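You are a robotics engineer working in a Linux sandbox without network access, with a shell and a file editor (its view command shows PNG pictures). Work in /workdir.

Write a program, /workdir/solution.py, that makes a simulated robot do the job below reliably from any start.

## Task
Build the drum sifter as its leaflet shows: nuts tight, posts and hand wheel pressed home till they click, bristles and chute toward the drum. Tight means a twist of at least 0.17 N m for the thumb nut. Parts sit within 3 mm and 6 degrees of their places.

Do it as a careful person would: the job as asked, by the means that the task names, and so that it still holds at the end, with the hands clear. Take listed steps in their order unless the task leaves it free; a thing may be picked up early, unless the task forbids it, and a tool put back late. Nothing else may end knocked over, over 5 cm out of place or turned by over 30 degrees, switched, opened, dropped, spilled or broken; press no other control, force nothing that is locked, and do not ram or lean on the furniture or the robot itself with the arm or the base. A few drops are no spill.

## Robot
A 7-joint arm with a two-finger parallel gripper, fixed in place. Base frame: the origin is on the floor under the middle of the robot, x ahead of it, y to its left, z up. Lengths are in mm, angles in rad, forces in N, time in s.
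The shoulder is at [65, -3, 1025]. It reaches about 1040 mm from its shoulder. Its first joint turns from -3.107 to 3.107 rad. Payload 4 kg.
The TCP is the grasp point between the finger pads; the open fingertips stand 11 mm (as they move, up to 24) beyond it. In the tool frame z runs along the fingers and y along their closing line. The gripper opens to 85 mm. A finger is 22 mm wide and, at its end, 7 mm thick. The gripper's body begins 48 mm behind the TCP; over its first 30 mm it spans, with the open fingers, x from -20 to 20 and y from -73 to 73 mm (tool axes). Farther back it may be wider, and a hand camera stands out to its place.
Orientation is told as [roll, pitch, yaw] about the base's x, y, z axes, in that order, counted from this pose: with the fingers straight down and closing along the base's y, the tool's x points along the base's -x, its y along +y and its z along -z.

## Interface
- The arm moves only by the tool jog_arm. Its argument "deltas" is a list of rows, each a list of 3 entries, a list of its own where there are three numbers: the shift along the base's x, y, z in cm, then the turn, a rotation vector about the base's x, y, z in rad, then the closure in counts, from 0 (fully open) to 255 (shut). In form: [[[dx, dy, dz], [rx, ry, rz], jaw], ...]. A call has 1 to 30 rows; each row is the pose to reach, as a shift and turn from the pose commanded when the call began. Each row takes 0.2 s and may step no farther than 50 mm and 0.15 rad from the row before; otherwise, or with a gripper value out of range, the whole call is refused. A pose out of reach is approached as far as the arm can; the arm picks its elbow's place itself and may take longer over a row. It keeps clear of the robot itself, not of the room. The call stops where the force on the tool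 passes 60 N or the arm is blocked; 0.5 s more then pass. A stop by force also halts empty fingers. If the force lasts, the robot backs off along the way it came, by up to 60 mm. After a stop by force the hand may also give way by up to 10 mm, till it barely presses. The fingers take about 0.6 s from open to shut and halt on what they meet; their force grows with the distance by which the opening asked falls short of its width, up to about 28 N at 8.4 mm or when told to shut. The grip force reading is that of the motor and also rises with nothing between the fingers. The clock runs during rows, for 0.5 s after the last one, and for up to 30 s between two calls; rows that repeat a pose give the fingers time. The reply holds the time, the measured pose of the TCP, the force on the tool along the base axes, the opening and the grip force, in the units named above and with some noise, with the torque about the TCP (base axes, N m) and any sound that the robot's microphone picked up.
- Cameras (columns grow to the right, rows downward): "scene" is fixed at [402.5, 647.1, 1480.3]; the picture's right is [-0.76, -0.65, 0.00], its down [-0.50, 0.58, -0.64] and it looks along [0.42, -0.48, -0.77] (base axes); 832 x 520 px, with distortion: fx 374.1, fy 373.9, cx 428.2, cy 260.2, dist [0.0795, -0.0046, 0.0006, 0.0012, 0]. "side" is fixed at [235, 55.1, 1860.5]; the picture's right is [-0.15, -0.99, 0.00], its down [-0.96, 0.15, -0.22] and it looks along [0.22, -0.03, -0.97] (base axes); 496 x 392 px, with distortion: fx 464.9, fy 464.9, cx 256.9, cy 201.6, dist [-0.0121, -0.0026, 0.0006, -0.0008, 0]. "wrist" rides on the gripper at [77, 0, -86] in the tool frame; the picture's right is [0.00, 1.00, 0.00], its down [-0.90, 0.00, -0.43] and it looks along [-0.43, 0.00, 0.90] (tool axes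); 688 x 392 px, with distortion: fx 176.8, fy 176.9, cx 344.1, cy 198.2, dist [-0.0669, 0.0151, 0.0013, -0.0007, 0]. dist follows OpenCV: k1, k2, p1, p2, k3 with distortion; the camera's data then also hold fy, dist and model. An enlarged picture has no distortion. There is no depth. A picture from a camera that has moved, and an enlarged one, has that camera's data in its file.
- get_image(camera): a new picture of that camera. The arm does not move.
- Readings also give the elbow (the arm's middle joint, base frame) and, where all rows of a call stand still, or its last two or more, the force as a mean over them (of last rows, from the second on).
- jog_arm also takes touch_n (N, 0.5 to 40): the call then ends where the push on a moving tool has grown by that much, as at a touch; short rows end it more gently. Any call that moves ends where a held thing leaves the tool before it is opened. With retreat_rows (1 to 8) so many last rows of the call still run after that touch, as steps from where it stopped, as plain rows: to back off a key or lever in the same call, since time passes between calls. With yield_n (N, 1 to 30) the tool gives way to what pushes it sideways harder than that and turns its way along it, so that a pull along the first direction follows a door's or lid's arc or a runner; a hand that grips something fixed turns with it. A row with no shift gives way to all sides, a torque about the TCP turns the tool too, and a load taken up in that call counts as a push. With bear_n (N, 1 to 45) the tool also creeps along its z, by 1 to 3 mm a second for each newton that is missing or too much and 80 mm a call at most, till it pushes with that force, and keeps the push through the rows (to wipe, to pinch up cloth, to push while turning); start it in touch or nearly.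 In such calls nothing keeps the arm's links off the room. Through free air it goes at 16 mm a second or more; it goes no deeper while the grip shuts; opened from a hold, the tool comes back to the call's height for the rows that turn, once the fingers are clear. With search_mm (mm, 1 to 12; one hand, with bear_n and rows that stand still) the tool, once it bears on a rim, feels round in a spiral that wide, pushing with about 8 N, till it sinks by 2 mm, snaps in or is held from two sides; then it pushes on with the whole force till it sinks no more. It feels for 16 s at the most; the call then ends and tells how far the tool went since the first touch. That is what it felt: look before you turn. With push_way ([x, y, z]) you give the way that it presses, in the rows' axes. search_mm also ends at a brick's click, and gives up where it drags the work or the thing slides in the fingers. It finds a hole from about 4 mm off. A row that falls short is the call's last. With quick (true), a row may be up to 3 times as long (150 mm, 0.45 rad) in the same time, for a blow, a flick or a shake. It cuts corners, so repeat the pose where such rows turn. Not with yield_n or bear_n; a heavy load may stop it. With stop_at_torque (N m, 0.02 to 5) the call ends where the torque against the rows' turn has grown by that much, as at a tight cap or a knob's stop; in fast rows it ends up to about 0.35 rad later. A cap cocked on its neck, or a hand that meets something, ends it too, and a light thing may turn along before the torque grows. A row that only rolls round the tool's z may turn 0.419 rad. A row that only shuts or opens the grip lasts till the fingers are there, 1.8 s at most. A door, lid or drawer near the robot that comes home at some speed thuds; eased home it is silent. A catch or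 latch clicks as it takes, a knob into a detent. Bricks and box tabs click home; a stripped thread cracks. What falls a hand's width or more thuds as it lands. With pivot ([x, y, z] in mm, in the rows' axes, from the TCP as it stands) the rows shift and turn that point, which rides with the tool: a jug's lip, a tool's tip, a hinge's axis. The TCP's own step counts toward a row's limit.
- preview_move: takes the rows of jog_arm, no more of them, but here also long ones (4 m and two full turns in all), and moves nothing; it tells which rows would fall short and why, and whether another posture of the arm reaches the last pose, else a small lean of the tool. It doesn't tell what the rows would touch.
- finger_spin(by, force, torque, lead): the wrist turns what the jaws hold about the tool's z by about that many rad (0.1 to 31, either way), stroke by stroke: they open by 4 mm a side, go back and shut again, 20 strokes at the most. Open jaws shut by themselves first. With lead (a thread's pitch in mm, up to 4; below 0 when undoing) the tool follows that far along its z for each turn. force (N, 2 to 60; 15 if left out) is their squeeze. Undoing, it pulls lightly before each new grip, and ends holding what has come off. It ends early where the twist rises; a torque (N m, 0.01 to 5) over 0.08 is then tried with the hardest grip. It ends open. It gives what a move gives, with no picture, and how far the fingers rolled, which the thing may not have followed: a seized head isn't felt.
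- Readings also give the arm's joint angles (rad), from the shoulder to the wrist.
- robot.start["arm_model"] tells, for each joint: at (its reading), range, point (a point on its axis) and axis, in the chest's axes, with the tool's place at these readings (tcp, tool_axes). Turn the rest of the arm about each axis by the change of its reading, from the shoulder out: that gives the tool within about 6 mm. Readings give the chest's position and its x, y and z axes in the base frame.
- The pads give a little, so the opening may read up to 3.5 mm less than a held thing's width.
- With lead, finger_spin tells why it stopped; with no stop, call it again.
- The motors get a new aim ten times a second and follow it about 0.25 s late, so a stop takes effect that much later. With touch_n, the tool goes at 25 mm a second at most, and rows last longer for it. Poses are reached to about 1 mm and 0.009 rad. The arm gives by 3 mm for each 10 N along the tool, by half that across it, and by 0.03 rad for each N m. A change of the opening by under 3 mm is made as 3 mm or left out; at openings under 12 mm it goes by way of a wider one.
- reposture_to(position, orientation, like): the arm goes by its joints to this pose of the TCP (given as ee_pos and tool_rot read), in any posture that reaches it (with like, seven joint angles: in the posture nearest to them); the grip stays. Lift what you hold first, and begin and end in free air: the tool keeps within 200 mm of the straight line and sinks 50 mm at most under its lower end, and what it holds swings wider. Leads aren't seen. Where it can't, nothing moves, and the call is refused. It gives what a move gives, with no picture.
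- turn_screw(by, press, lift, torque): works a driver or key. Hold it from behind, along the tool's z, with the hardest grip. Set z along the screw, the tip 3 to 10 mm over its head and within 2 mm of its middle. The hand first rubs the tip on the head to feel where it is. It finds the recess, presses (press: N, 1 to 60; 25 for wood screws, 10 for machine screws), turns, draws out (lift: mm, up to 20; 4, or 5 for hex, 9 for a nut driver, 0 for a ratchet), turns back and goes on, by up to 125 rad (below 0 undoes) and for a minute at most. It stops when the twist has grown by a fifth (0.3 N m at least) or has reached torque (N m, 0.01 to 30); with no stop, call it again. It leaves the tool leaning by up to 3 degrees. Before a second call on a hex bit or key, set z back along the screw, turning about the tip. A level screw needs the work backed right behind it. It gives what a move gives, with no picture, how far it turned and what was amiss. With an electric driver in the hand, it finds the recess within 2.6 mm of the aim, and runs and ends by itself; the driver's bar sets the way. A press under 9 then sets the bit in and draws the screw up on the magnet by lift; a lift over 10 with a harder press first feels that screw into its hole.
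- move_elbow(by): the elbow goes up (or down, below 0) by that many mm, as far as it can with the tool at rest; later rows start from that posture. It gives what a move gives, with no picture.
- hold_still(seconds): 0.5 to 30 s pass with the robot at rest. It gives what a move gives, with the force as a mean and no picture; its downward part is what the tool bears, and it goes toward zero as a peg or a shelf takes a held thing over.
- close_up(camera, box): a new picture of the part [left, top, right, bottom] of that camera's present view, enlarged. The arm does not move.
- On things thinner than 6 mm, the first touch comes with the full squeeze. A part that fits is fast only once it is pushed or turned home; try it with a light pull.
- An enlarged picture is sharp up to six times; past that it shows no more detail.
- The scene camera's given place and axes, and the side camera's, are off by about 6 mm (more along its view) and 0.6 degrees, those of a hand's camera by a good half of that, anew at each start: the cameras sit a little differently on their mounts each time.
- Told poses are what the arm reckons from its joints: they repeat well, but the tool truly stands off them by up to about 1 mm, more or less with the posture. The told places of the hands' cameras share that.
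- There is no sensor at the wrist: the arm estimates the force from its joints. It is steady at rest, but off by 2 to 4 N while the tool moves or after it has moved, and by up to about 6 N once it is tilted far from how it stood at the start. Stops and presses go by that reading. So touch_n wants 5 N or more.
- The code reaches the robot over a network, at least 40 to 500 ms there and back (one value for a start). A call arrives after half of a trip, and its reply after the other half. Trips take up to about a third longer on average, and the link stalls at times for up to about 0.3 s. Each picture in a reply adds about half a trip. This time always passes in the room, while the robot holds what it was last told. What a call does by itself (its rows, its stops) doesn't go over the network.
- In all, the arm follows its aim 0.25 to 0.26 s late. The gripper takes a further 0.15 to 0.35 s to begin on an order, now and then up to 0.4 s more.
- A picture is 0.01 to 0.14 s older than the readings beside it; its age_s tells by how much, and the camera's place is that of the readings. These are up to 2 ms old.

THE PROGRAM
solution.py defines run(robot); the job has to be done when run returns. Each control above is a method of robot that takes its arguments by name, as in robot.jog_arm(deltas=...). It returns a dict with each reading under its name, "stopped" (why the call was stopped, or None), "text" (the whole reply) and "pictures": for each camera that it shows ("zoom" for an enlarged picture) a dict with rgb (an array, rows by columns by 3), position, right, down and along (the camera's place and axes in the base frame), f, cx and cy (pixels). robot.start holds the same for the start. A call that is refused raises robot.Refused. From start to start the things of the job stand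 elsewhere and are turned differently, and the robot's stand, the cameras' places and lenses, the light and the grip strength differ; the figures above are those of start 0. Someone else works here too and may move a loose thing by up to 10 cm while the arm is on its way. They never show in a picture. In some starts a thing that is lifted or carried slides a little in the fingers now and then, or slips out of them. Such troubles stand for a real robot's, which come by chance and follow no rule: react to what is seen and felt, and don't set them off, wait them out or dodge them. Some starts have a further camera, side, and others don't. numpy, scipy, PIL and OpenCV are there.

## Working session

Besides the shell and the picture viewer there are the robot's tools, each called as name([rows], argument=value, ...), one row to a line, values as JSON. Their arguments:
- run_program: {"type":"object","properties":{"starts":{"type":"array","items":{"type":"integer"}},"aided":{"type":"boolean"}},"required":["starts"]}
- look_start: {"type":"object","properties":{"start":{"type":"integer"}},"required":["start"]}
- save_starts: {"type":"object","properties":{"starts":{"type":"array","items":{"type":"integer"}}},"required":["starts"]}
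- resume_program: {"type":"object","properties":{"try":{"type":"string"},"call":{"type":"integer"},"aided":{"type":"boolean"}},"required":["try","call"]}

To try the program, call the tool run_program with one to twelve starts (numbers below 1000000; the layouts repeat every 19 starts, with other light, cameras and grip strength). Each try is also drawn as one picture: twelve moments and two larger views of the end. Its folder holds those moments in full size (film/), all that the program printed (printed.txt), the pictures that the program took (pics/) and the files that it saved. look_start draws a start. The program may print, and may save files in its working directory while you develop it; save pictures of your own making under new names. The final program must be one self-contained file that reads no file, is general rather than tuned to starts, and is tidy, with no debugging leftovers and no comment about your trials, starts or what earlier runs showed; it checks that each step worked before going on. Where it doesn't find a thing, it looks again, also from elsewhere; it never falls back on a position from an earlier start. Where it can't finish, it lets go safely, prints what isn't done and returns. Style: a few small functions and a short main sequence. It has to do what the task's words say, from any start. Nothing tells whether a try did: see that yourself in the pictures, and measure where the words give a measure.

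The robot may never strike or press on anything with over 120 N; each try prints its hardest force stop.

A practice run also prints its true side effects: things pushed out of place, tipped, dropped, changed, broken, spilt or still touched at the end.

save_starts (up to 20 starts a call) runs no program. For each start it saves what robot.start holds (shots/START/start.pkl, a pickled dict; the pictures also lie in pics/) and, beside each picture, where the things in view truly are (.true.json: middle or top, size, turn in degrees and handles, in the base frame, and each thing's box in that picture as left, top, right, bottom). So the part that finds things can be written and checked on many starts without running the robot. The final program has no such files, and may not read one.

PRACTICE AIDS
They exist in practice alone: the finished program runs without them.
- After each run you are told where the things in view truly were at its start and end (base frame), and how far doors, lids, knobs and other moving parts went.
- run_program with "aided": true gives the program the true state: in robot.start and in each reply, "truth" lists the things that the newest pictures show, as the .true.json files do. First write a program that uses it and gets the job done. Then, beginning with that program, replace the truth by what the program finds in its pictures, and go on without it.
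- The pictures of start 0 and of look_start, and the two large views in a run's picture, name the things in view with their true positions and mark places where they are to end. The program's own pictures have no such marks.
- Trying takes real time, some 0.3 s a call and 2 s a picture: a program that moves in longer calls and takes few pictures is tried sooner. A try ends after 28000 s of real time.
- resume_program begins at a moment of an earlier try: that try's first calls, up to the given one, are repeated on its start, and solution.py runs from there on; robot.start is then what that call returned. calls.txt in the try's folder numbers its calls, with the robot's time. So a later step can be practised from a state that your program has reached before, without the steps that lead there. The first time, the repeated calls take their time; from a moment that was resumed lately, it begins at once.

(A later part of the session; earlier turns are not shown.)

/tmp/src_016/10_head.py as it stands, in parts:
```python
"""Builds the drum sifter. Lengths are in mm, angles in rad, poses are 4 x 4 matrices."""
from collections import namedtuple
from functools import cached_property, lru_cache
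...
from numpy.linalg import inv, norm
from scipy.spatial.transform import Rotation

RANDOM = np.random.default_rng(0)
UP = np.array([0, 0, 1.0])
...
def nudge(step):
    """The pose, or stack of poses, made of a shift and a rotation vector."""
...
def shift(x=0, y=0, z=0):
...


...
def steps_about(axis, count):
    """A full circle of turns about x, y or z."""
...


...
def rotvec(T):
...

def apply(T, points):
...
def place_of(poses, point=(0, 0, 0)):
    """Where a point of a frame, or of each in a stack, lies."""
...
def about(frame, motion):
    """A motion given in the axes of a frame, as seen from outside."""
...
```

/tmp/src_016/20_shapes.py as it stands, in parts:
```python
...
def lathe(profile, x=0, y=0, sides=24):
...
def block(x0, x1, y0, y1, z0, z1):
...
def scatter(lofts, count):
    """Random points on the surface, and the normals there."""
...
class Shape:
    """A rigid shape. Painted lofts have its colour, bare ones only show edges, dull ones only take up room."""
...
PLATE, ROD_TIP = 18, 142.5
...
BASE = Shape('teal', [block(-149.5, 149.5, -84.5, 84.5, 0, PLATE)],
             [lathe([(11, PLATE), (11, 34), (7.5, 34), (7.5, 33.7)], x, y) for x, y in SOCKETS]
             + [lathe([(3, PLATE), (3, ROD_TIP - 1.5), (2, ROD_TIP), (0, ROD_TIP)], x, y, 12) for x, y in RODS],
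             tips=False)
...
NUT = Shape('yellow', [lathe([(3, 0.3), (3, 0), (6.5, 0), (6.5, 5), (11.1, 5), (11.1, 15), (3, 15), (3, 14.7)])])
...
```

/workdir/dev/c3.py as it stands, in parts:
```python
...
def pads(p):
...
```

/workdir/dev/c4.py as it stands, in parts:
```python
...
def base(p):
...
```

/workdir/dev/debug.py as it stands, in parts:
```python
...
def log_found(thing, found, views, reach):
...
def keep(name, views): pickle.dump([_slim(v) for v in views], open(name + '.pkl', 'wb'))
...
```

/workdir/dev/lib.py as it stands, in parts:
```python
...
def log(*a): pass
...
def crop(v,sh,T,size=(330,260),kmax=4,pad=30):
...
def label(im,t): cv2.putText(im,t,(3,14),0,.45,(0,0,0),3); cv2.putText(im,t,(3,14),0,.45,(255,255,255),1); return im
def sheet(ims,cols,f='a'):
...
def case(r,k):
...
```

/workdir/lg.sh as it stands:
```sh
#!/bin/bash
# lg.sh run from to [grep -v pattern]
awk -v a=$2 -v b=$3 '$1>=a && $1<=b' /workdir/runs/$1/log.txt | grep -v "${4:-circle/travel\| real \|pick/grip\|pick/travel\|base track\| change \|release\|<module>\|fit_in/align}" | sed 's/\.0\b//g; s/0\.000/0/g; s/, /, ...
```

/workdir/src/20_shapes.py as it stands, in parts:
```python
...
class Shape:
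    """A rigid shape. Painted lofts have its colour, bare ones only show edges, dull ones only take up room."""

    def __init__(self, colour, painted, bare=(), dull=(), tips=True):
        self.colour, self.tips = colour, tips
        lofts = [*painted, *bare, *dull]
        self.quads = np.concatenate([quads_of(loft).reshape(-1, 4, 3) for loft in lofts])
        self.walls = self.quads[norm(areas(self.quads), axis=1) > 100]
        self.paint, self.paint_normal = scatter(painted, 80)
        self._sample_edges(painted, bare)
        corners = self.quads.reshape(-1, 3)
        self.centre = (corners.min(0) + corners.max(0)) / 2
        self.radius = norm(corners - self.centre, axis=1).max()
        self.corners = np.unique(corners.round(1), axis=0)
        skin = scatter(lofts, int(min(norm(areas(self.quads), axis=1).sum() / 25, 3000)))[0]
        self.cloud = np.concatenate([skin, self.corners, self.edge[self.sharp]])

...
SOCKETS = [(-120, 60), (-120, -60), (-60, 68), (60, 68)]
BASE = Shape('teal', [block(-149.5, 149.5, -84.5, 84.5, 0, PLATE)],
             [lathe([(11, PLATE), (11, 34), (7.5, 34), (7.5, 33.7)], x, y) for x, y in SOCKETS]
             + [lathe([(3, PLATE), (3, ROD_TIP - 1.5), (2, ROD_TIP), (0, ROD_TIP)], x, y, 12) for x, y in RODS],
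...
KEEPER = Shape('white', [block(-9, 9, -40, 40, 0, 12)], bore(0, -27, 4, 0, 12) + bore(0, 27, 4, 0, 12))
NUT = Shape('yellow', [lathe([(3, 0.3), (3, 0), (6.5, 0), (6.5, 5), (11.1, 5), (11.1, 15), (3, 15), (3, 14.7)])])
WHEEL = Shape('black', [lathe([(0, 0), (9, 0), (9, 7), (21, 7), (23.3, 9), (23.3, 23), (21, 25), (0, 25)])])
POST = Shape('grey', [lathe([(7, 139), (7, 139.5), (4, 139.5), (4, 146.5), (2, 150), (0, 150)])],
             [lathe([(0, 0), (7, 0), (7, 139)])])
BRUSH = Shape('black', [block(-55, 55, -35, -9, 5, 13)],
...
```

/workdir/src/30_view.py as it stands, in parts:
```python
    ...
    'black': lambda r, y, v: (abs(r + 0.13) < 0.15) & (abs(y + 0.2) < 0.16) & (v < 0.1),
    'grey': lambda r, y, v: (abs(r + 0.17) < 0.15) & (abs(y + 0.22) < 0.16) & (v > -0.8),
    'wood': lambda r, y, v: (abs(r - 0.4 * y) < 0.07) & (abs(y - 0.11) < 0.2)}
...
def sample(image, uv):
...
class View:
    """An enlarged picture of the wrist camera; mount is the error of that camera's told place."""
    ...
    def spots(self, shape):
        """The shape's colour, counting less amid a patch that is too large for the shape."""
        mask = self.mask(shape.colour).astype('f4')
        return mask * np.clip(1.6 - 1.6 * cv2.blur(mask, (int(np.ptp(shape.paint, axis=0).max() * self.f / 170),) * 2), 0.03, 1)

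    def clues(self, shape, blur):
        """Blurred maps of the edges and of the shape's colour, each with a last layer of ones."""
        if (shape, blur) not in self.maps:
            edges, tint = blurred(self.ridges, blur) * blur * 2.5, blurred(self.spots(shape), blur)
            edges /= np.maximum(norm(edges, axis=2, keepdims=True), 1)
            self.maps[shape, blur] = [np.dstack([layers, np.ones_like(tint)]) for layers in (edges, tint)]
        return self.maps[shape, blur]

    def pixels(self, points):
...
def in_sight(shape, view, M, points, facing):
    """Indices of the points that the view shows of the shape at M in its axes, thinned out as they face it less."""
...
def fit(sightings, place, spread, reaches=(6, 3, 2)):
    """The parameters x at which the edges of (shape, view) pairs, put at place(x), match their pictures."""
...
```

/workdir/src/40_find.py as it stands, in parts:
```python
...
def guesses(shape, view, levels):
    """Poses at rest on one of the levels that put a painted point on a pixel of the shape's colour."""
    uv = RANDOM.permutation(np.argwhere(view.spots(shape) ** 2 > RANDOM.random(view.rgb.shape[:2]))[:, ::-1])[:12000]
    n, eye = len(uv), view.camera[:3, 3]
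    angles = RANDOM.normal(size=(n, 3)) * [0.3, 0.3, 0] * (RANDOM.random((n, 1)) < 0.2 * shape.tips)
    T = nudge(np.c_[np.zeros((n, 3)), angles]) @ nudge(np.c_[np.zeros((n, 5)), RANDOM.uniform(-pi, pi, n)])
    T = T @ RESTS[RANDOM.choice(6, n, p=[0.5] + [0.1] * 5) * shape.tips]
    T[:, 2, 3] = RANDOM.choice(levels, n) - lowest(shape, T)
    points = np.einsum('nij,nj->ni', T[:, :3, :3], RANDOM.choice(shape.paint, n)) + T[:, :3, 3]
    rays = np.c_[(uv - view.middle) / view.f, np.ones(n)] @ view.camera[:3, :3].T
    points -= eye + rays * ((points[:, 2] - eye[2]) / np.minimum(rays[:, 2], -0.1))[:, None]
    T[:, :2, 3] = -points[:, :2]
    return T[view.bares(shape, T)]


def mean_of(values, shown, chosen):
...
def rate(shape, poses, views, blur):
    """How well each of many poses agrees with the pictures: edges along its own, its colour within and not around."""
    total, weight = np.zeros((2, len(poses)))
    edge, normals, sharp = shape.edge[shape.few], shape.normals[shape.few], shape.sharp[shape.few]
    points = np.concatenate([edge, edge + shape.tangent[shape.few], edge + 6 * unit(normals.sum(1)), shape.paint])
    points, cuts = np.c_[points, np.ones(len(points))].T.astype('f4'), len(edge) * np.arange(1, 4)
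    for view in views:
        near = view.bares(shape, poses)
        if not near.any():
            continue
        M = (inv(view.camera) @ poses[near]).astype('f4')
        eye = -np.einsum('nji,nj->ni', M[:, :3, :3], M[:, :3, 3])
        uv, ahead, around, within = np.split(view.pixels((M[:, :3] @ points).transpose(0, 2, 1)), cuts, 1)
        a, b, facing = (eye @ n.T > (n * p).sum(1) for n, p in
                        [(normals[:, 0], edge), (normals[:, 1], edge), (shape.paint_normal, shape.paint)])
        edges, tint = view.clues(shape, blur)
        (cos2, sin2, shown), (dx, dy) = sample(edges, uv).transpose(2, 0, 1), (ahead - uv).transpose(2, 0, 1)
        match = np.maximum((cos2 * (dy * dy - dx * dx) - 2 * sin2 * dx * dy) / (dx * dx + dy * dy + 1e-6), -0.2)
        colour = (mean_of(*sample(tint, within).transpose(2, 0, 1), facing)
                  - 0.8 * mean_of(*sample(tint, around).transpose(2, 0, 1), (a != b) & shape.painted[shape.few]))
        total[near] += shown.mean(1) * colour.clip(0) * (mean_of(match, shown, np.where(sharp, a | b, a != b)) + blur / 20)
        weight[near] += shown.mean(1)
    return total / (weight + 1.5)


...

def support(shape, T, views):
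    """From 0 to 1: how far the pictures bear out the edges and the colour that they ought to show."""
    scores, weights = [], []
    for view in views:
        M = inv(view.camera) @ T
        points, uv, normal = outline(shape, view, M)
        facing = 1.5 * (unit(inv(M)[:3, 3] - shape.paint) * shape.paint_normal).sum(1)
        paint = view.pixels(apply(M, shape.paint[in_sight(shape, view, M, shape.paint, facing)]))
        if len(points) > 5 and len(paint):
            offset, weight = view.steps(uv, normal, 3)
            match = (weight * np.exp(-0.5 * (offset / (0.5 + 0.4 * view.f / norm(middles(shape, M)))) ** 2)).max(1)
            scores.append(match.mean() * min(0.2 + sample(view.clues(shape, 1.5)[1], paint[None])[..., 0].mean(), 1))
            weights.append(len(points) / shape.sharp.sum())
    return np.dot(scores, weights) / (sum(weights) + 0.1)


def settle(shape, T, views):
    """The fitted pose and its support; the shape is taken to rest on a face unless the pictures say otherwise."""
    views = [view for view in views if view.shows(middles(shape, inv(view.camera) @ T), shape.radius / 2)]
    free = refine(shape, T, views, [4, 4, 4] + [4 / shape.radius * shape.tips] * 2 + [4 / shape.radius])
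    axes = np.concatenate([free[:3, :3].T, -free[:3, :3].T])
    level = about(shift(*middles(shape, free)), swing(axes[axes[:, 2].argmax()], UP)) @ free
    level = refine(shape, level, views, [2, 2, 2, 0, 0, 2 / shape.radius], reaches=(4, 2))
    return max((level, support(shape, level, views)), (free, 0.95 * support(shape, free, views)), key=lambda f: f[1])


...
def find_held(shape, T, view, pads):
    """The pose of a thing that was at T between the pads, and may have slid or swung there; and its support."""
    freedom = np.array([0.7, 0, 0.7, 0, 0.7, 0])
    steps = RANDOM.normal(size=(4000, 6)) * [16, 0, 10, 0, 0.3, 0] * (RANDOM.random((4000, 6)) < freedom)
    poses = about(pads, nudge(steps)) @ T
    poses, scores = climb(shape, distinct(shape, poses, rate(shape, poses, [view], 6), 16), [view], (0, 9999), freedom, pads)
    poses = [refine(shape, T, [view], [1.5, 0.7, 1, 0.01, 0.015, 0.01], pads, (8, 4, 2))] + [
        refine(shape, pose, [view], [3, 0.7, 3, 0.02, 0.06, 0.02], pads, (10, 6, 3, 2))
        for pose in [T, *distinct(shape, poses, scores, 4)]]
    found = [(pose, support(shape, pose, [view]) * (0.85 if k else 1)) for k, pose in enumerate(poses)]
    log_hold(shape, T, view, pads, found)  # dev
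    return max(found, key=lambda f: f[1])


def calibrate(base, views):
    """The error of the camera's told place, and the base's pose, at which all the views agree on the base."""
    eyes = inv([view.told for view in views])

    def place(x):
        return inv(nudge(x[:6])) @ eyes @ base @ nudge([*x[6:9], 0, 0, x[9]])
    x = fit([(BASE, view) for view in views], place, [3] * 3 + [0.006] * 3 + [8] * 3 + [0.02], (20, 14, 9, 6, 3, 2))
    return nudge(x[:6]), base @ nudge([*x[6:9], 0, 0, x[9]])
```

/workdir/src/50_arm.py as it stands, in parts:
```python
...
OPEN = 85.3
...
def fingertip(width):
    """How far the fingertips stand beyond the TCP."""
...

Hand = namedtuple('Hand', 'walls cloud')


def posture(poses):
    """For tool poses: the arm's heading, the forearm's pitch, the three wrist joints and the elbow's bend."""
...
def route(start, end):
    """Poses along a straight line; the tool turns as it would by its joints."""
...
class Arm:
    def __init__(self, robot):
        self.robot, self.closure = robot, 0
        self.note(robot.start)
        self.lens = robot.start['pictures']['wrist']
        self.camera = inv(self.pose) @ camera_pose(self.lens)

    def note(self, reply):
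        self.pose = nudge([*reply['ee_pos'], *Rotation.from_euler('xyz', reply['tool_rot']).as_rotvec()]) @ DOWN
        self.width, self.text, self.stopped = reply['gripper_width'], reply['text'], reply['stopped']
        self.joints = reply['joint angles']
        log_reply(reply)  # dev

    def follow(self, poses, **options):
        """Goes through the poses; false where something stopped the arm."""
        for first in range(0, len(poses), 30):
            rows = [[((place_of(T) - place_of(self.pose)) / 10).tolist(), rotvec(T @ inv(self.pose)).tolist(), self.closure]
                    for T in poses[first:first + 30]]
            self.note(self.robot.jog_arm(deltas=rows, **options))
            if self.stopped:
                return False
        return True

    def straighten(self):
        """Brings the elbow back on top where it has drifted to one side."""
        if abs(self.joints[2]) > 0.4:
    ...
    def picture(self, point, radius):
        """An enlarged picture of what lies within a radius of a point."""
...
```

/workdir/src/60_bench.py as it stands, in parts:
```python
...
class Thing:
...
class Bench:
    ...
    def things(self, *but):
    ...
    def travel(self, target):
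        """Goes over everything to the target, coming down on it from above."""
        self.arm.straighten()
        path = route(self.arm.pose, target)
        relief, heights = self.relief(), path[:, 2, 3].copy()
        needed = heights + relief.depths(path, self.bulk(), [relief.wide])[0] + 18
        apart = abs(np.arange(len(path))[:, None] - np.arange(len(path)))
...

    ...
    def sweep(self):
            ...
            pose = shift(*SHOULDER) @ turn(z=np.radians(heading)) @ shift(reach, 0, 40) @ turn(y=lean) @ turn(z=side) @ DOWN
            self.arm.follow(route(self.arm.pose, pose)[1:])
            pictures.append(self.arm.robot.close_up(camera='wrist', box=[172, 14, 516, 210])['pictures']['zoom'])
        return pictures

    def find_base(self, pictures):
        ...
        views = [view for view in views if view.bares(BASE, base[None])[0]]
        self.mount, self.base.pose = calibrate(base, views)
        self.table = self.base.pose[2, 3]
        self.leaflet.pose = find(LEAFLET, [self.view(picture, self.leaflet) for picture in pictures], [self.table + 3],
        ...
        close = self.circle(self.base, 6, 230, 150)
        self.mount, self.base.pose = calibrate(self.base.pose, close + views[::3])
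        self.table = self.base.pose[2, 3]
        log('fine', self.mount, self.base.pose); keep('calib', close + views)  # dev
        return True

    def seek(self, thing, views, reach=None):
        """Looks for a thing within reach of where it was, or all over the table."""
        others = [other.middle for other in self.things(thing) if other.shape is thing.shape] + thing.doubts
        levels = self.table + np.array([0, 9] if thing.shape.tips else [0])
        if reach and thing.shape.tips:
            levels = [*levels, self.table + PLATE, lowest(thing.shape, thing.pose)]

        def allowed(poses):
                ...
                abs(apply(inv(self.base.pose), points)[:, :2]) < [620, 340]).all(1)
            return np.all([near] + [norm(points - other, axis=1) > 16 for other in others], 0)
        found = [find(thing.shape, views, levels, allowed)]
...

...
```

```bash
cd /workdir && grep -h "found post" runs/017_start13/log.txt runs/017_start14/log.txt | cut -c1-140; cat dev/cr.py dev/pics.py
```

```text
  118 found post None [0.59] <608.6 -306.0 746.5 | 0.000 0.000 0.555> moved  pics []
  118 found post None [0.49] <608.4 -206.2 747.2 | 0.000 -0.000 2.018> moved  pics []
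  118 found post None [0.35] <608.4 -156.2 747.2 | -0.000 -0.000 1.816> moved  pics []
  118 found post None [0.28] <608.5 -256.0 747.7 | 0.000 0.000 -2.065> moved  pics []
  155 found post 115 [0.42, 0.42] <608.3 -306.0 746.6 | 0.000 0.000 0.674> moved [-0.3, -0.0, 0.1] pics [0, 1]
  164 found post hover [0.5] <608.7 -305.7 746.6 | 0.000 0.000 0.936> moved [0.4, 0.2, 0.0] pics [2]
  221 found post 115 [0.39, 0.38] <585.8 163.6 757.0 | 0.000 -0.000 -1.745> moved [0.5, -1.9, 1.6] pics [11, 12]
  229 found post 115 [0.41, 0.37] <608.4 -206.3 748.1 | -0.000 0.000 -1.198> moved [0.0, -0.1, 0.9] pics [13, 14]
  237 found post hover [0.56] <608.2 -206.6 748.1 | 0.000 0.000 1.159> moved [-0.2, -0.3, 0.0] pics [15]
  318 found post 115 [0.19, 0.06] <341.7 148.2 904.5 | -2.956 -0.764 0.239> moved [-11.9, 7.6, 24.7] pics [31, 32]
  331 found post 260 [0.21, 0.03] <332.7 164.0 905.3 | 0.640 -3.055 0.215> moved [-7.0, 10.3, 25.1] pics [33, 34, 35]
  338 found post 115 [0.19, 0.03] <309.2 151.2 895.4 | -2.790 1.444 0.000> moved [-31.6, 7.9, 14.4] pics [36, 37]
  384 found post None [0.16] <476.4 192.4 749.1 | -0.524 -2.005 1.956> moved [101.9, -17.9, -59.6] pics []
  406 found post 115 [0.16, 0.06] <385.1 25.4 807.8 | -1.760 1.377 1.393> moved [-88.2, -36.8, 35.2] pics [38, 39]
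  454 found post None [0.2] <381.2 192.2 856.2 | 1.845 -1.709 0.796> moved [-55.3, 13.9, 56.9] pics []
  474 found post 115 [0.35, 0.12] <432.6 62.9 755.6 | -1.833 0.641 1.833> moved [-13.5, -29.7, -47.7] pics [40, 41]
  121 found post None [0.69] <653.7 -241.2 747.1 | -0.000 -0.000 2.378> moved  pics []
  121 found post None [0.64] <666.9 -91.7 746.9 | 0.000 -0.000 1.916> moved  pics []
  121 found post None [0.64] <662.6 -141.5 747.0 | 0.000 -0.000 2.073> moved  pics []
  121 found post None [0.62] <658.2 -191.3 746.9 | 0.000 -0.000 1.747> moved  pics []
  158 found post 115 [0.41, 0.42] <653.7 -241.3 747.9 | 0.000 0.000 2.384> moved [-0.1, -0.0, 0.9] pics [0, 1]
  164 found post hover [0.64] <653.7 -241.2 748.0 | 0.000 0.000 2.384> moved [0.0, 0.1, 0.0] pics [2]
from lib import *
r=sys.argv[1]; cols=int(sys.argv[2]); ims=[]
for k in sys.argv[3:]:
    if ':' in k: r,k=k.split(':')
    d=case(r,int(k)); T,s=max(d['found'][::-1],key=lambda f:f[1])
    for v in d['views']: ims.append(label(crop(v,d['shape'],T,(1500//cols,1200//cols),4,40),f'{k} {s:.2f}'))
sheet(ims,cols)
import sys,cv2,numpy as np,os
r=sys.argv[1]; cols=int(sys.argv[2]); ims=[cv2.imread(f'/workdir/runs/{r}/d{int(k):03d}.jpg') for k in sys.argv[3:]]
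w=min(688,1500//cols); ims=[cv2.resize(i,(w,w*392//688),interpolation=cv2.INTER_AREA) for i in ims]
while len(ims)%cols: ims.append(ims[0]*0)
cv2.imwrite('/workdir/pics/a.png',np.vstack([np.hstack(ims[i:i+cols]) for i in range(0,len(ims),cols)]))
```

```bash
cd /workdir/dev && OMP_NUM_THREADS=1 python3 cr.py 017_start13 4 0 2 11 017_start14:0 2
```

```text
(no output)
```

View /workdir/pics/a.png

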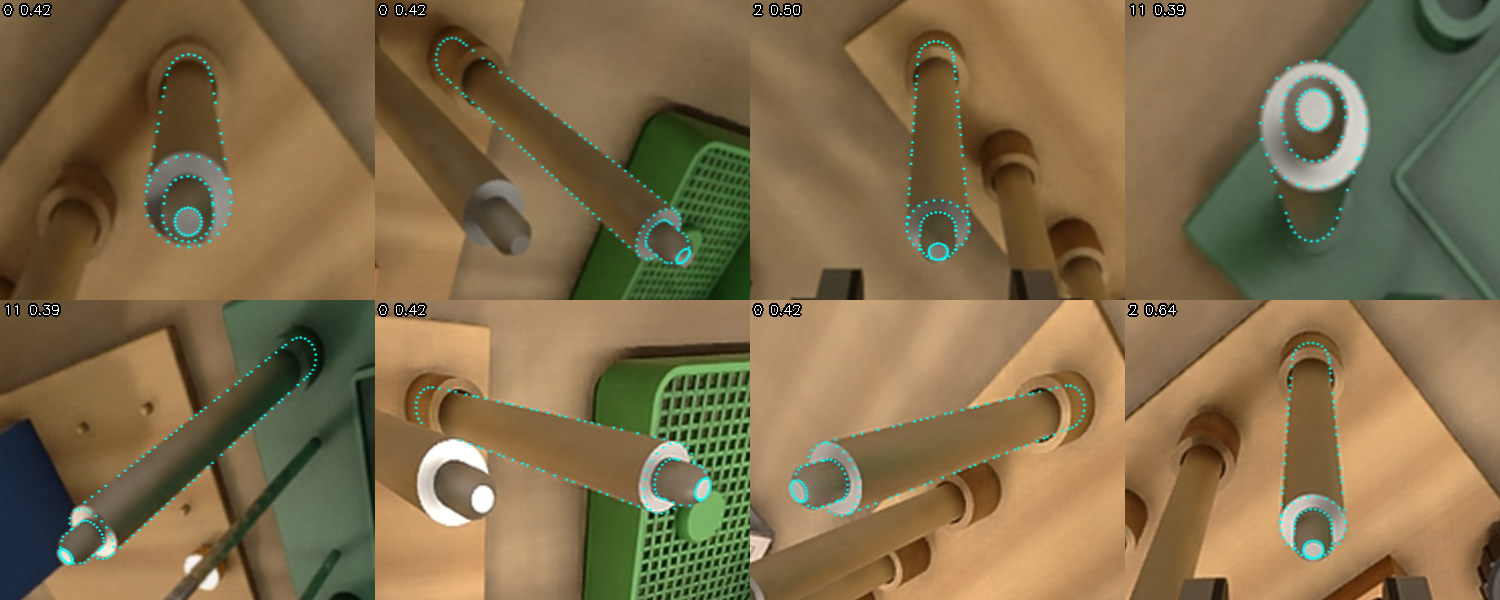

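```bash
cd /workdir/dev && OMP_NUM_THREADS=1 python3 pics.py 017_start13 2 40 41 33 34; cd ..; ./lg.sh 017_start13 236 320 | cut -c1-170
```

```text
  237 found post hover [0.56] <608.2 -206.6 748.1 | 0 0 1.159> moved [-0.2,-0.3,0] pics [15]
  240   . pick [608.6,-206.3,887.4] F [-0.4,-1.6,1.5] w 26.4 q [0.4,-0.3,1.2,-1.4] 
  242   . pick [608.6,-206.7,862.8] F [-1.6,-1.1,1] w 26.4 q [0.4,-0.4,1.1,-1.4] 
  245 goal 0232
  246   . travel/straighten [607.6,-206.9,898.1] F [-2.3,-1.8,-1.6] w 14 q [0.3,-0.2,1.2,-1.5] out of reach,approached as far as the arm can: row 1
  253   . align/travel [466,164.1,913.7] F [-1.7,-0.2,-0.1] w 14 q [-0.5,0.3,1,0.4] 
  254   . align/travel [464.9,164.1,914.9] F [-1.4,1.1,-2.4] w 14 q [-0.5,0.3,1,0.4] 
  254 hold 0 0.16/0.14 <-1.6 0.8 0.4 | 0.004 -0.012 -0> pic 17
  256 hold 0 0.19/0.16 <-2 1.4 0.1 | 0.003 -0.011 -0> pic 19
  260   . click/advance [465.8,163.4,887.8] F [-1.5,-1.3,1.9] w 14 q [-0.5,0.3,0.9,0.4] stopped in row 9 TOUCH
  262   . fit_in [466,162.8,899.5] F [-0.5,-0.9,-1.4] w 14 q [-0.5,0.3,0.9,0.4] 
  262 goal 0232
  263   . travel/straighten [466,162.8,899.3] F [-0.9,-0.4,-2.4] w 14 q [-0.3,0.2,0.9,0.5] out of reach,approached as far as the arm can: row 1
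  266   . align/travel [466.3,164,914] F [0.4,0.2,-0.9] w 14 q [-0.4,0.2,1,1] 
  266 hold 0 0.24/0.21 <-2 0.1 0.1 | 0.001 -0.008 0> pic 21
  268 hold 2 0.21/0.28 <-73.1 1.5 37.9 | 0.005 -0.236 -0.019> pic 23
  268 goal 0.466
  270   . travel/straighten [465.3,164.6,899.3] F [-1.9,1.2,0.7] w 14 q [-0.2,0.1,0.9,1.1] out of reach,approached as far as the arm can: row 1
  275   . align/travel [495.6,112.6,967.5] F [-0.4,-0.3,-0.2] w 14 q [0.5,0.1,1,-1.4] 
  275 hold 0 0.28/0.27 <0.3 -0.1 -0.1 | -0.003 -0.005 0.001> pic 25
  282   . click/advance [495.4,111.9,920.4] F [-1.3,-0.8,0.2] w 14 q [0.5,0,0.9,-1.4] 
  283   . click/advance [495,113.2,922.1] F [-0.1,-0.6,-0.7] w 14 q [0.5,0,0.9,-1.4] 
  284   . click/advance [495.4,111.9,920.8] F [-2.9,-0.6,-0.9] w 14 q [0.5,0,0.9,-1.4] 
  286   . fit_in [495.3,112.6,952.7] F [-1.8,-0.1,-1.4] w 14 q [0.5,0.1,1,-1.4] 
  286 goal 0.485
  287   . travel/straighten [495.3,112.6,952.7] F [-1.9,-0.1,-1.4] w 14 q [0.5,0.1,1,-1.4] out of reach,approached as far as the arm can: row 1
  288   . align/travel [495,112.4,968.2] F [-1.5,0.2,1.4] w 14 q [0.5,0.1,1,-1.4] 
  288 hold 0 0.30/0.27 <0.5 -0 -0.6 | -0 0.010 -0> pic 27
  290 hold 0 0.29/0.27 <-0.1 -0.1 -0.2 | 0.006 -0.006 0.003> pic 29
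  296   . click/advance [495.6,111.9,920.5] F [-1.3,0.3,0.7] w 14 q [0.5,0,0.9,-1.4] 
  297   . click/advance [495.5,112.8,919.9] F [-0.8,0.4,-1.3] w 14 q [0.5,0,0.9,-1.4] 
  298   . click/advance [496.1,113.1,920.8] F [-1.3,0.9,-0.1] w 14 q [0.5,0,0.9,-1.4] 
  300   . fit_in [495.4,112.3,952.5] F [-0.1,-0.9,-1.6] w 14 q [0.5,0.1,1,-1.4] 
  301   . travel/straighten [495.3,112.3,952.1] F [-0.2,-0.9,-1.6] w 14 q [0.5,0.1,1,-1.4] out of reach,approached as far as the arm can: row 1
  303   . park/travel [383.1,101.8,931.3] F [-2.1,-0.9,-0.5] w 14 q [0.4,0.2,0.8,-1.4] 
  303 hold 0 0.30/0.28 <0.1 0.3 -0.2 | -0.010 0.007 -0.007> pic 30
  309   . park/advance [383.4,102.5,898.7] F [-0.9,-0.3,-0.9] w 14 q [0.4,0.2,0.7,-1.4] 
  318 found post 115 [0.19,0.06] <341.7 148.2 904.5 | -2.956 -0.764 0.239> moved [-11.9,7.6,24.7] pics [31,32]
```

View /workdir/pics/a.png

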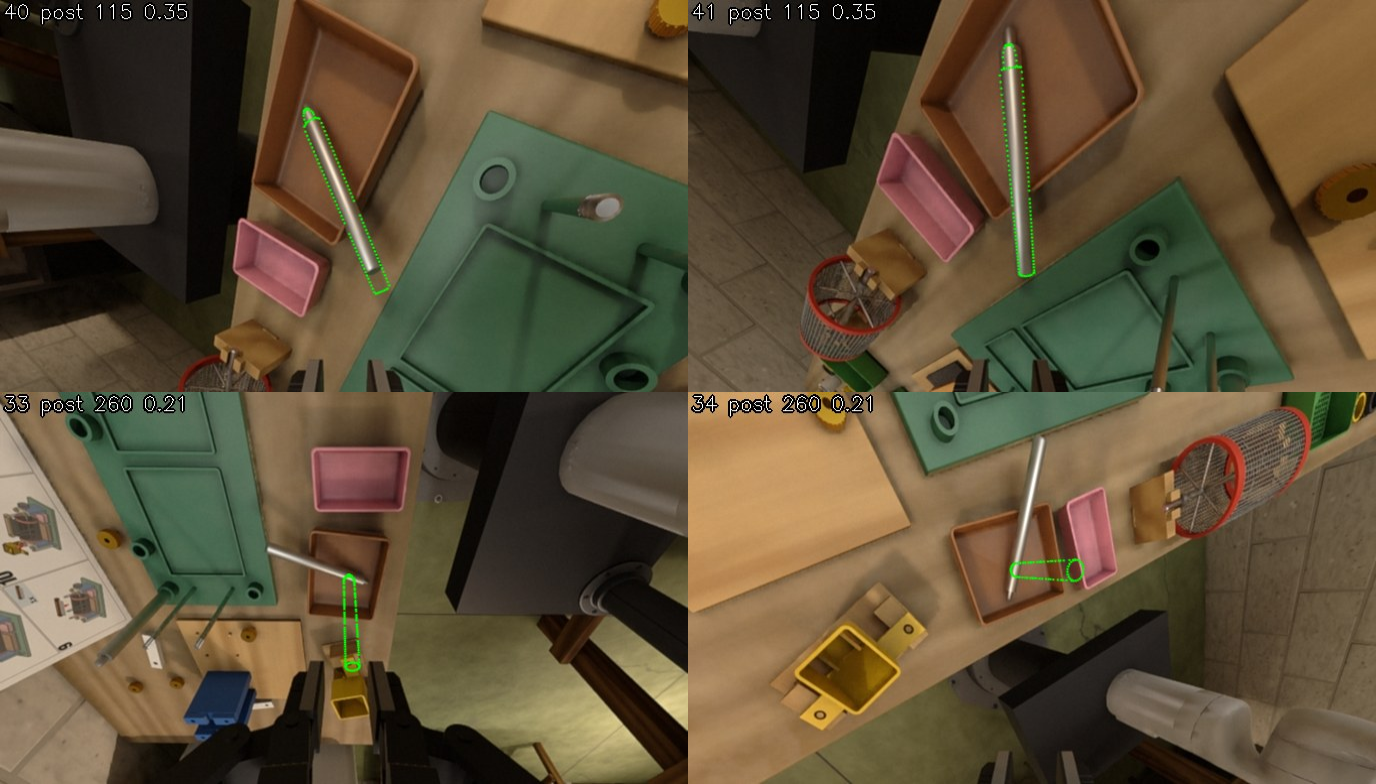

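```bash
cd /workdir/dev && grep -H "found nut \(hover\|5\)" ../runs/017_start{3,12,17}/log.txt | awk '{print $1,$5,$6,$7,$(NF-1),$NF}' | sed 's/..\/runs\///; s/\/log.txt//' | awk '{print}' | head -70 | cut -c1-60 | paste - - - | column -t | cut -c1-200
```

```text
bash: column: command not found
```

```bash
cd /workdir/dev && cat > g1.py <<'E'
from lib import *
import re
C=[]
for r in ['017_start3','017_start12','017_start17']:
    for l in open(f'/workdir/runs/{r}/log.txt'):
        m=re.search(r'found nut hover \[(\S+)\].*pics \[(\d+)',l)
        if m: C.append((float(m[1]),r,int(m[2])))
C.sort(); ims=[]
for s,r,k in C[:24:2]:
    d=case(r,k); v=d['views'][0]; T=d['found'][0][0]
    uv=v.pixels(apply(inv(v.camera)@T,[[7,0,15],[-7,0,15],[0,7,15],[0,-7,15]]))
    print(r,k,s,sample(v.hue,uv[None])[0].mean(0),sample(v.rgb,uv[None])[0].mean(0))
    ims.append(label(crop(v,NUT,T,(250,220),4,40),f'{k} {s:.2f}'))
sheet(ims,6)
E
OMP_NUM_THREADS=1 python3 g1.py
```

```text
017_start12 98 0.1 [ 0.106  0.558 -0.374] [163.   130.5   54.25]
017_start12 149 0.15 [ 0.114  1.091 -0.712] [116.25  85.25  15.25]
017_start17 73 0.2 [-0.196 -0.033  0.532] [229.5  231.75 175.25]
017_start17 70 0.21 [-0.196 -0.201  0.583] [228.75 230.75 205.  ]
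017_start17 131 0.23 [-0.196 -0.063  0.544] [230.   232.   179.25]
017_start17 53 0.34 [-0.155  0.151  0.448] [231.   223.25 141.  ]
017_start12 89 0.38 [-0.163  0.232  0.485] [249.5  246.5  142.75]
017_start3 117 0.46 [ 0.137  1.1   -0.882] [118.25  83.25  14.5 ]
017_start12 101 0.49 [ 0.15   1.105 -0.92 ] [97.   68.   10.75]
017_start17 108 0.5 [ 0.054  0.787 -0.011] [207.5  161.25  48.5 ]
017_start12 187 0.54 [ 0.139  1.102 -0.913] [95.75 68.   10.75]
017_start17 124 0.55 [ 0.125  1.116 -0.686] [120.    85.5   14.25]
```

View /workdir/pics/a.png

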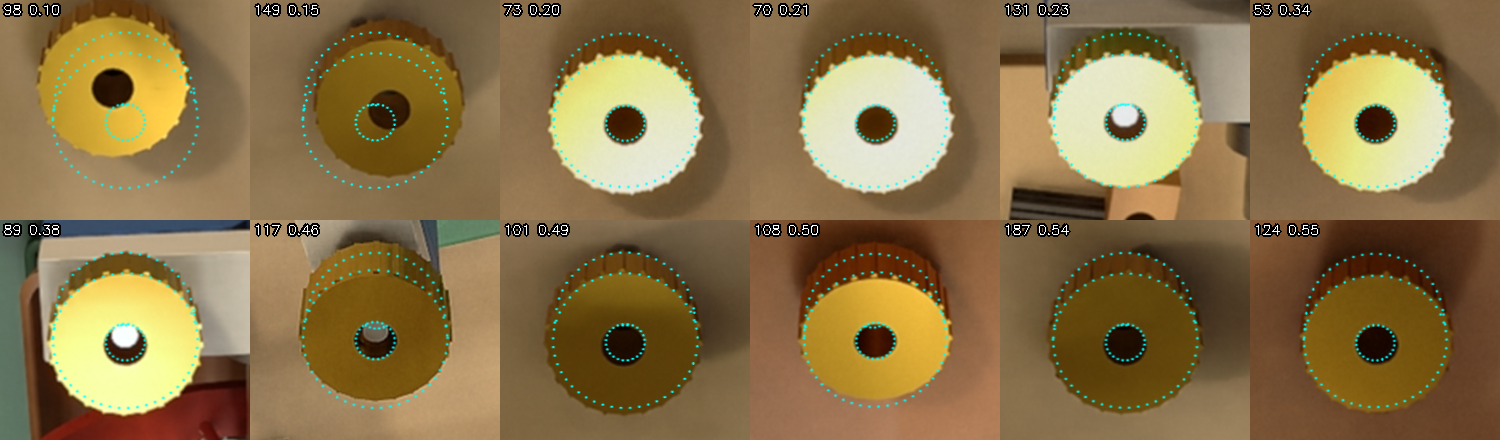

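```bash
cd /workdir/dev && sed -i 's/^for R,b,h in .*/for R,b,h in [(11.5,3.2,5),(11.65,3.2,5),(11.8,3.2,5),(11.65,3.4,5),(11.8,3.4,5),(11.65,3.3,4),(11.65,3.3,3),(11.65,3.3,6),(12,3.3,5)]:/; /^C=cases(.wheel/,$d' c5.py && OMP_NUM_THREADS=1 python3 c5.py
```

```text
30
11.5 3.2 5 hover 1.5+-1.5 pair -0.5+-2.2 match 0.664
11.65 3.2 5 hover -0.4+-0.7 pair -0.6+-2.3 match 0.675
11.8 3.2 5 hover -2.1+-1.0 pair -0.8+-2.2 match 0.659
11.65 3.4 5 hover -0.7+-0.6 pair -0.7+-2.1 match 0.640
11.8 3.4 5 hover -2.5+-1.2 pair -1.0+-1.8 match 0.636
11.65 3.3 4 hover -1.3+-0.6 pair -0.8+-1.9 match 0.636
11.65 3.3 3 hover -1.1+-1.2 pair -1.1+-1.6 match 0.611
11.65 3.3 6 hover 0.4+-0.7 pair -0.7+-2.1 match 0.645
12 3.3 5 hover -5.2+-0.8 pair -1.2+-2.0 match 0.616
```

```bash
cd /workdir && cat runs/*/log.txt runs/*/printed.txt 2>/dev/null | grep -o "\(stopped\|heard\)[^[]*" | sed 's/[0-9]\+/N/g' | cut -c1-150 | sort | uniq -c | sort -rn | head -30; grep -rn "left\|slip" runs/01[0-2]*/printed.txt runs/01[0-2]*/log.txt 2>/dev/null | head -5 | cut -c1-300
```

```text
     83 stopped in row N TOUCH
     45 stopped in row N: the force on the tool changed by as much as was asked; the commanded pose now lies on the row's line, as far along as the tool got"]
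     36 stopped in row N: the force on the tool changed by as much as was asked; the commanded pose now lies on the row's line, as far along as the tool got
      7 stopped: the twist at the wrist rose to the torque asked for
      7 stopped in row N: the force on the tool passed its limit at N N (the readings are from after the stop)
      7 stopped in row N: it sank and bears again, or is held from two sides
      7 heard: snap', "stopped in row N: the force on the tool changed by as much as was asked; the commanded pose now lies on the row's line, as far along as
      4 stopped: the jaws are shut, and hold nothing
      4 stopped in row N: the force on the tool changed by as much as was asked; the commanded pose now lies on the row's line, as far along as the tool got |
      4 stopped in row N: it sank and bears again, or is held from two sides; the commanded pose is now the measured one']
      2 stopped: the twist at the wrist rose to the torque asked for']
      2 stopped: the grip shut on nothing
      1 stopped in row N: the held thing left the tool
      1 heard: snap stopped in row N TOUCH
      1 heard: snap
```

```bash
cd /workdir && rm -rf /tmp/src_017 && cp -r src /tmp/src_017 && python3 - <<'E'
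import re
def sub(f, a, b, n=1):
    s=open(f).read(); assert s.count(a)>=1, (f,a); 
    if n==1: assert s.count(a)==1,(f,a,s.count(a))
    open(f,'w').write(s.replace(a,b))
f='src/20_shapes.py'
sub(f,'''    """A rigid shape. Painted lofts have its colour, bare ones only show edges, dull ones only take up room."""

    def __init__(self, colour, painted, bare=(), dull=(), tips=True):
        self.colour, self.tips = colour, tips
''','''    """A rigid shape. Painted lofts have its colour, bare ones only show edges, dull ones only take up room.

    A shiny shape has its colour only where it faces up. One that tips may lie on any of its sides.
    """

    def __init__(self, colour, painted, bare=(), dull=(), tips=True, shiny=False):
        self.colour, self.tips, self.least_up = colour, tips, 0.7 if shiny else -2
''')
sub(f,'''        self.paint, self.paint_normal = scatter(painted, 80)
''','''        self.paint, self.paint_normal = np.hstack([scatter([loft], 60) for loft in painted]) if shiny else scatter(painted, 80)
        self.patch = 15 if shiny else np.ptp(self.paint, axis=0).max()
''')
sub(f,'block(-149.5, 149.5, -84.5, 84.5, 0, PLATE)','block(-149.5, 149.5, -84.25, 84.25, 0, PLATE)')
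sub(f,'(11, 34), (7.5, 34), (7.5, 33.7)]','(11, 34), (7.25, 34), (7.25, 33.7)]')
sub(f,"[(3, 0.3), (3, 0), (6.5, 0), (6.5, 5), (11.1, 5), (11.1, 15), (3, 15), (3, 14.7)]","[(3.2, 0.3), (3.2, 0), (6.5, 0), (6.5, 5), (11.6, 5), (11.6, 15), (3.2, 15), (3.2, 14.7)]")
sub(f,"(21, 7), (23.3, 9), (23.3, 23), (21, 25), (0, 25)","(22, 7), (24, 9), (24, 23), (22, 25), (0, 25)")
sub(f,'''(2, 150), (0, 150)])],
             [lathe([(0, 0), (7, 0), (7, 139)])])''','''(2, 150), (0, 150)]),
                      lathe([(0, 0), (7, 0), (7, 139)])], shiny=True)''')
f='src/30_view.py'
sub(f,"int(np.ptp(shape.paint, axis=0).max() * self.f / 170)","int(shape.patch * self.f / 170)")
sub(f,"(v > -0.8)","(v > -0.9)")
sub(f,'''        """Blurred maps of the edges and of the shape's colour, each with a last layer of ones."""''','''        """Blurred maps of the edges, one of the shape's colour and one that is full all over, in thousandths."""''')
sub(f,'''[np.dstack([layers, np.ones_like(tint)]) for layers in (edges, tint)]''','''(1000 * np.dstack([edges, tint, np.ones_like(tint)])).astype('i2')''')
f='src/40_find.py'
sub(f,'''    points = np.einsum('nij,nj->ni', T[:, :3, :3], RANDOM.choice(shape.paint, n)) + T[:, :3, 3]
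''','''    spots = ((T[:, 2, :3] @ shape.paint_normal.T > shape.least_up) * RANDOM.random((n, len(shape.paint)))).argmax(1)
    points = np.einsum('nij,nj->ni', T[:, :3, :3], shape.paint[spots]) + T[:, :3, 3]
''')
sub(f,'''    total, weight = np.zeros((2, len(poses)))
''','''    if len(poses) > 1500:
        return np.concatenate([rate(shape, half, views, blur) for half in np.array_split(poses, 2)])
    total, weight = np.zeros((2, len(poses)))
''')
sub(f,'''        uv, ahead, around, within = np.split(view.pixels((M[:, :3] @ points).transpose(0, 2, 1)), cuts, 1)
''','''        uv, ahead, around, within = np.split(view.pixels((M[:, :3] @ points).transpose(0, 2, 1)), cuts, 1)
        (cos2, sin2, _, shown), around, within = (
            sample(view.clues(shape, blur), pixels).transpose(2, 0, 1) * np.float32(0.001) for pixels in (uv, around, within))
''')
sub(f,'''        edges, tint = view.clues(shape, blur)
        (cos2, sin2, shown), (dx, dy) = sample(edges, uv).transpose(2, 0, 1), (ahead - uv).transpose(2, 0, 1)
''','''        dx, dy = (ahead - uv).transpose(2, 0, 1)
''')
sub(f,'''        colour = (mean_of(*sample(tint, within).transpose(2, 0, 1), facing)
                  - 0.8 * mean_of(*sample(tint, around).transpose(2, 0, 1), (a != b) & shape.painted[shape.few]))
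''','''        colour = (mean_of(*within[2:], facing & (poses[near, 2, :3] @ shape.paint_normal.T > shape.least_up))
                  - 0.8 * mean_of(*around[2:], (a != b) & shape.painted[shape.few]))
''')
sub(f,'''def support(shape, T, views):
    """From 0 to 1: how far the pictures bear out the edges and the colour that they ought to show."""''','''def support(shape, T, views, trust=0.2):
    """From 0 to 1: how far the pictures bear out the edges and, where it isn't taken on trust, the colour."""''')
sub(f,'''        paint = view.pixels(apply(M, shape.paint[in_sight(shape, view, M, shape.paint, facing)]))
        if len(points) > 5 and len(paint):
''','''        paint = shape.paint[in_sight(shape, view, M, shape.paint, facing * (shape.paint_normal @ T[2, :3] > shape.least_up))]
        if len(points) > 5:
            tint = sample(view.clues(shape, 1.5), view.pixels(apply(M, paint))[None])[..., 2].mean() if len(paint) else 0
''')
sub(f,"min(0.2 + sample(view.clues(shape, 1.5)[1], paint[None])[..., 0].mean(), 1))","min(trust + tint / 1000, 1))")
sub(f,'''    return max((level, support(shape, level, views)), (free, 0.95 * support(shape, free, views)), key=lambda f: f[1])''',
'''    found = (level, support(shape, level, views)), (free, support(shape, free, views) * (0.98 - 2.5 / shape.radius))
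    return max(found, key=lambda f: f[1])''')
sub(f,'''    found = [(pose, support(shape, pose, [view]) * (0.85 if k else 1)) for k, pose in enumerate(poses)]
''','''    slips = about(inv(pads), poses @ inv(T))
    odds = np.r_[1, 0.85 / (1 + (norm(place_of(slips), axis=1) / 60) ** 2 + norm(rotvec(slips), axis=1) ** 2)[1:]]
    found = [(pose, support(shape, pose, [view], 0.6) * odd) for pose, odd in zip(poses, odds)]
''')
sub(f,'''def calibrate(base, views):
    """The error of the camera's told place, and the base's pose, at which all the views agree on the base."""
    eyes = inv([view.told for view in views])

    def place(x):
        return inv(nudge(x[:6])) @ eyes @ base @ nudge([*x[6:9], 0, 0, x[9]])
    x = fit([(BASE, view) for view in views], place, [3] * 3 + [0.006] * 3 + [8] * 3 + [0.02], (20, 14, 9, 6, 3, 2))
    return''','''def calibrate(base, views, known):
    """The error of the camera's told place, and the base's pose, that suit the views and the known (shape, view, pose)."""
    eyes, fixed = inv([view.told for view in views]), [inv(view.told) @ T for _, view, T in known]

    def place(x):
        return inv(nudge(x[:6])) @ np.array([*eyes @ base @ nudge([*x[6:9], 0, 0, x[9]]), *fixed])
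    x = fit([(BASE, view) for view in views] + [sighting[:2] for sighting in known], place,
            [3] * 3 + [0.006] * 3 + [8] * 3 + [0.02], (20, 14, 9, 6, 3, 2))
    return''')
f='src/50_arm.py'
sub(f,'''Hand = namedtuple('Hand', 'walls cloud')
''','''Hand = namedtuple('Hand', 'walls cloud')
PADS = Shape('black', [apply(side @ shift(0, OPEN / 2, fingertip(OPEN)), block(-11, 11, 0, 7, -37.5, 0))
                       for side in steps_about('z', 2)])
''')
sub(f,'''        self.robot, self.closure = robot, 0
''','''        self.robot, self.closure, self.clicks = robot, 0, 0
''')
sub(f,'''        self.width, self.text, self.stopped = reply['gripper_width'], reply['text'], reply['stopped']
        self.joints = reply['joint angles']
''','''        self.width, self.joints, self.stopped = reply['gripper_width'], reply['joint angles'], reply['stopped'] or ''
        self.clicks += bool(re.search('heard.*(snap|click)', reply['text']))
''')
sub(f,'''        """Goes through the poses; false where something stopped the arm."""
        for first in range(0, len(poses), 30):
            rows = [[((place_of(T) - place_of(self.pose)) / 10).tolist(), rotvec(T @ inv(self.pose)).tolist(), self.closure]
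                    for T in poses[first:first + 30]]
            self.note(self.robot.jog_arm(deltas=rows, **options))
            if self.stopped:
                return False
        return True
''','''        """Goes through the poses; false where the arm was stopped or fell short."""
        for first in range(0, len(poses), 30):
            batch = poses[first:first + 30]
            self.note(self.robot.jog_arm(deltas=[[*self.way_to(T), self.closure] for T in batch], **options))
            cm, rad = norm(self.way_to(batch[-1]), axis=1)
            if self.stopped or cm > 1 or rad > 0.06:
                return False
            if first + 30 < len(poses):
                return self.follow([self.pose, *poses[first + 29:]][1:], **options)
        return True

    def way_to(self, T):
        return ((place_of(T) - place_of(self.pose)) / 10).tolist(), rotvec(T @ inv(self.pose)).tolist()
''')
sub(f,'''        for first in range(0, len(poses), 30):
            batch = poses[first:first + 30]
            self.note(self.robot.jog_arm(deltas=[[*self.way_to(T), self.closure] for T in batch], **options))
            cm, rad = norm(self.way_to(batch[-1]), axis=1)
            if self.stopped or cm > 1 or rad > 0.06:
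                return False
            if first + 30 < len(poses):
                return self.follow([self.pose, *poses[first + 29:]][1:], **options)
        return True
''','''        self.note(self.robot.jog_arm(deltas=[[*self.way_to(T), self.closure] for T in poses[:30]], **options))
        cm, rad = norm(self.way_to(poses[:30][-1]), axis=1)
        return not self.stopped and cm < 1 and rad < 0.06 and (len(poses) <= 30 or self.follow(poses[29:], **options))
''')
sub('src/10_head.py','from collections import','import re\nfrom collections import')
f='src/60_bench.py'
sub(f,'''        """Goes over everything to the target, coming down on it from above."""
        self.arm.straighten()
''','''        """Goes over everything to the target, coming down on it from above; false where the arm was held up."""
        self.arm.straighten()
''')
sub(f,'''            self.arm.follow(route(self.arm.pose, pose)[1:])
''','''            self.arm.straighten()
            self.arm.follow(route(self.arm.pose, pose)[1:])
''')
sub(f,'''        self.mount, self.base.pose = calibrate(base, views)
''','''        self.mount, self.base.pose = calibrate(base, views, [])
''')
sub(f,'''        self.mount, self.base.pose = calibrate(self.base.pose, close + views[::3])
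''','''        pads = View(self.arm.picture(place_of(self.arm.pose), 60), self.mount, self.wood)
        self.mount, self.base.pose = calibrate(self.base.pose, close + views[::3], [(PADS, pads, self.arm.pose)] * 3)
''')
sub(f,'''keep('calib', close + views)  # dev
        return True
''','''keep('calib', close + views + [pads])  # dev
        for view in close:
            view.camera = view.told @ self.mount
        log('support', support(BASE, self.base.pose, close)); pads.camera = pads.told @ self.mount; log_found(Thing(PADS), [(self.arm.pose, support(PADS, self.arm.pose, [pads]))], [pads], 'pads')  # dev
        return support(BASE, self.base.pose, close) > 0.3
''')
sub(f,'''        others = [other.middle for other in self.things(thing) if other.shape is thing.shape] + thing.doubts
''','''        others = [other.middle for other in self.things(thing) if other.shape is thing.shape] + thing.doubts
        alike = KDTree(np.concatenate([[-UP]] + [apply(other.pose, other.shape.cloud) for other in self.things(thing)
                                                 if other.shape.colour == thing.shape.colour]))
''')
sub(f,'''            return np.all([near] + [norm(points - other, axis=1) > 16 for other in others], 0)''','''            return np.all([near, alike.query(points)[0] > 7] + [norm(points - other, axis=1) > 16 for other in others], 0)''')
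sub('src/10_head.py','from scipy.spatial.transform','from scipy.spatial import KDTree\nfrom scipy.spatial.transform')
E
grep -n "log_hold\|_name" dev/debug.py | head
```

```text
30:def _name(t): return t.kind.name if hasattr(t, 'kind') else 'base'
35:        ks = [_draw(v, [(thing.shape, best[0])], '%s %s %.2f' % (_name(thing), _f(reach), best[1])) for v in views]
36:        pickle.dump(dict(name=_name(thing), was=thing.pose, found=found, views=[_slim(v) for v in views]), open('v%03d.pkl' % ks[0], 'wb'))
38:    log('found', _name(thing), reach, [round(float(f[1]), 2) for f in found], best[0], 'moved', d, 'pics', ks)
39:def log_hold(shape, T, view, pads, found):
```

```bash
cd /workdir && grep -h " offset " runs/017_start{3,12,17}/log.txt | awk '$(NF-3)<8 && $(NF-2)<20' | cut -c7-60 | paste - - - | cut -c1-170
```

```text
offset long pan 0.77 -0.594 0.00422 False	offset short pan 1.18 -0.757 0.001 False	offset stand 0.687 -0.105 0.00437 False
offset stand 0.68 0.0413 0.00429 False	offset drum 1.37 0.622 0.000849 False	offset keeper 1.23 -0.417 0.000837 False
offset keeper 0.634 1.21 0.138 False	offset keeper 0.521 1.34 0.139 False	offset keeper 0.524 1.43 0.139 False
offset keeper 0.308 0.253 0.00202 False	offset nut 1.42 2.29 0.258 True	offset long pan 2.02 0.471 0.012 False
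offset short pan 2.48 1.02 0.00167 False	offset stand 0.461 0.0944 0.00895 False	offset stand 1.28 -0.272 8.66e-05 False
offset drum 0.274 1.32 0.0232 False	offset keeper 0.829 1.14 0.000147 False	offset keeper 1.27 1.77 0.00285 False
offset nut 1.26 3.54 0 False	offset nut 0.808 2.04 0.0885 True	offset nut 0.618 2.23 0 True
offset stand 0.181 0.646 0.00335 False	offset stand 0.449 0.0112 0.00136 False	offset drum 0.809 0.243 0.00183 False
offset keeper 1.16 0.284 0.00294 False	offset keeper 0.611 0.325 0.00267 False	offset nut 1.05 0.924 0.0783 True
offset nut 0.937 3.16 0.144 False	offset nut 1.44 0.771 0.0934 True	offset nut 0.908 0.519 0.101 True
offset nut 1.03 0.49 0.0975 True	offset nut 0.569 0.427 0.0783 True	offset wheel 2.36 -1.02 0.00744 True
```

```bash
cd /workdir && ls runs/017_start17 | grep -v "^[dv][0-9]" ; ls runs/017_start17/film | head -20; du -sh runs; df -h . | tail -1
```

```text
calib.pkl
calls.txt
film
film.png
log.txt
pics
printed.txt
solution.py
survey.pkl
00_0s.png
01_24s.png
02_85s.png
03_138s.png
04_201s.png
05_256s.png
06_355s.png
07_506s.png
08_764s.png
09_1000s.png
10_1407s.png
11_1600s.png
2.3G	runs
/dev/vda        252G  4.1G   78G   6% /
```

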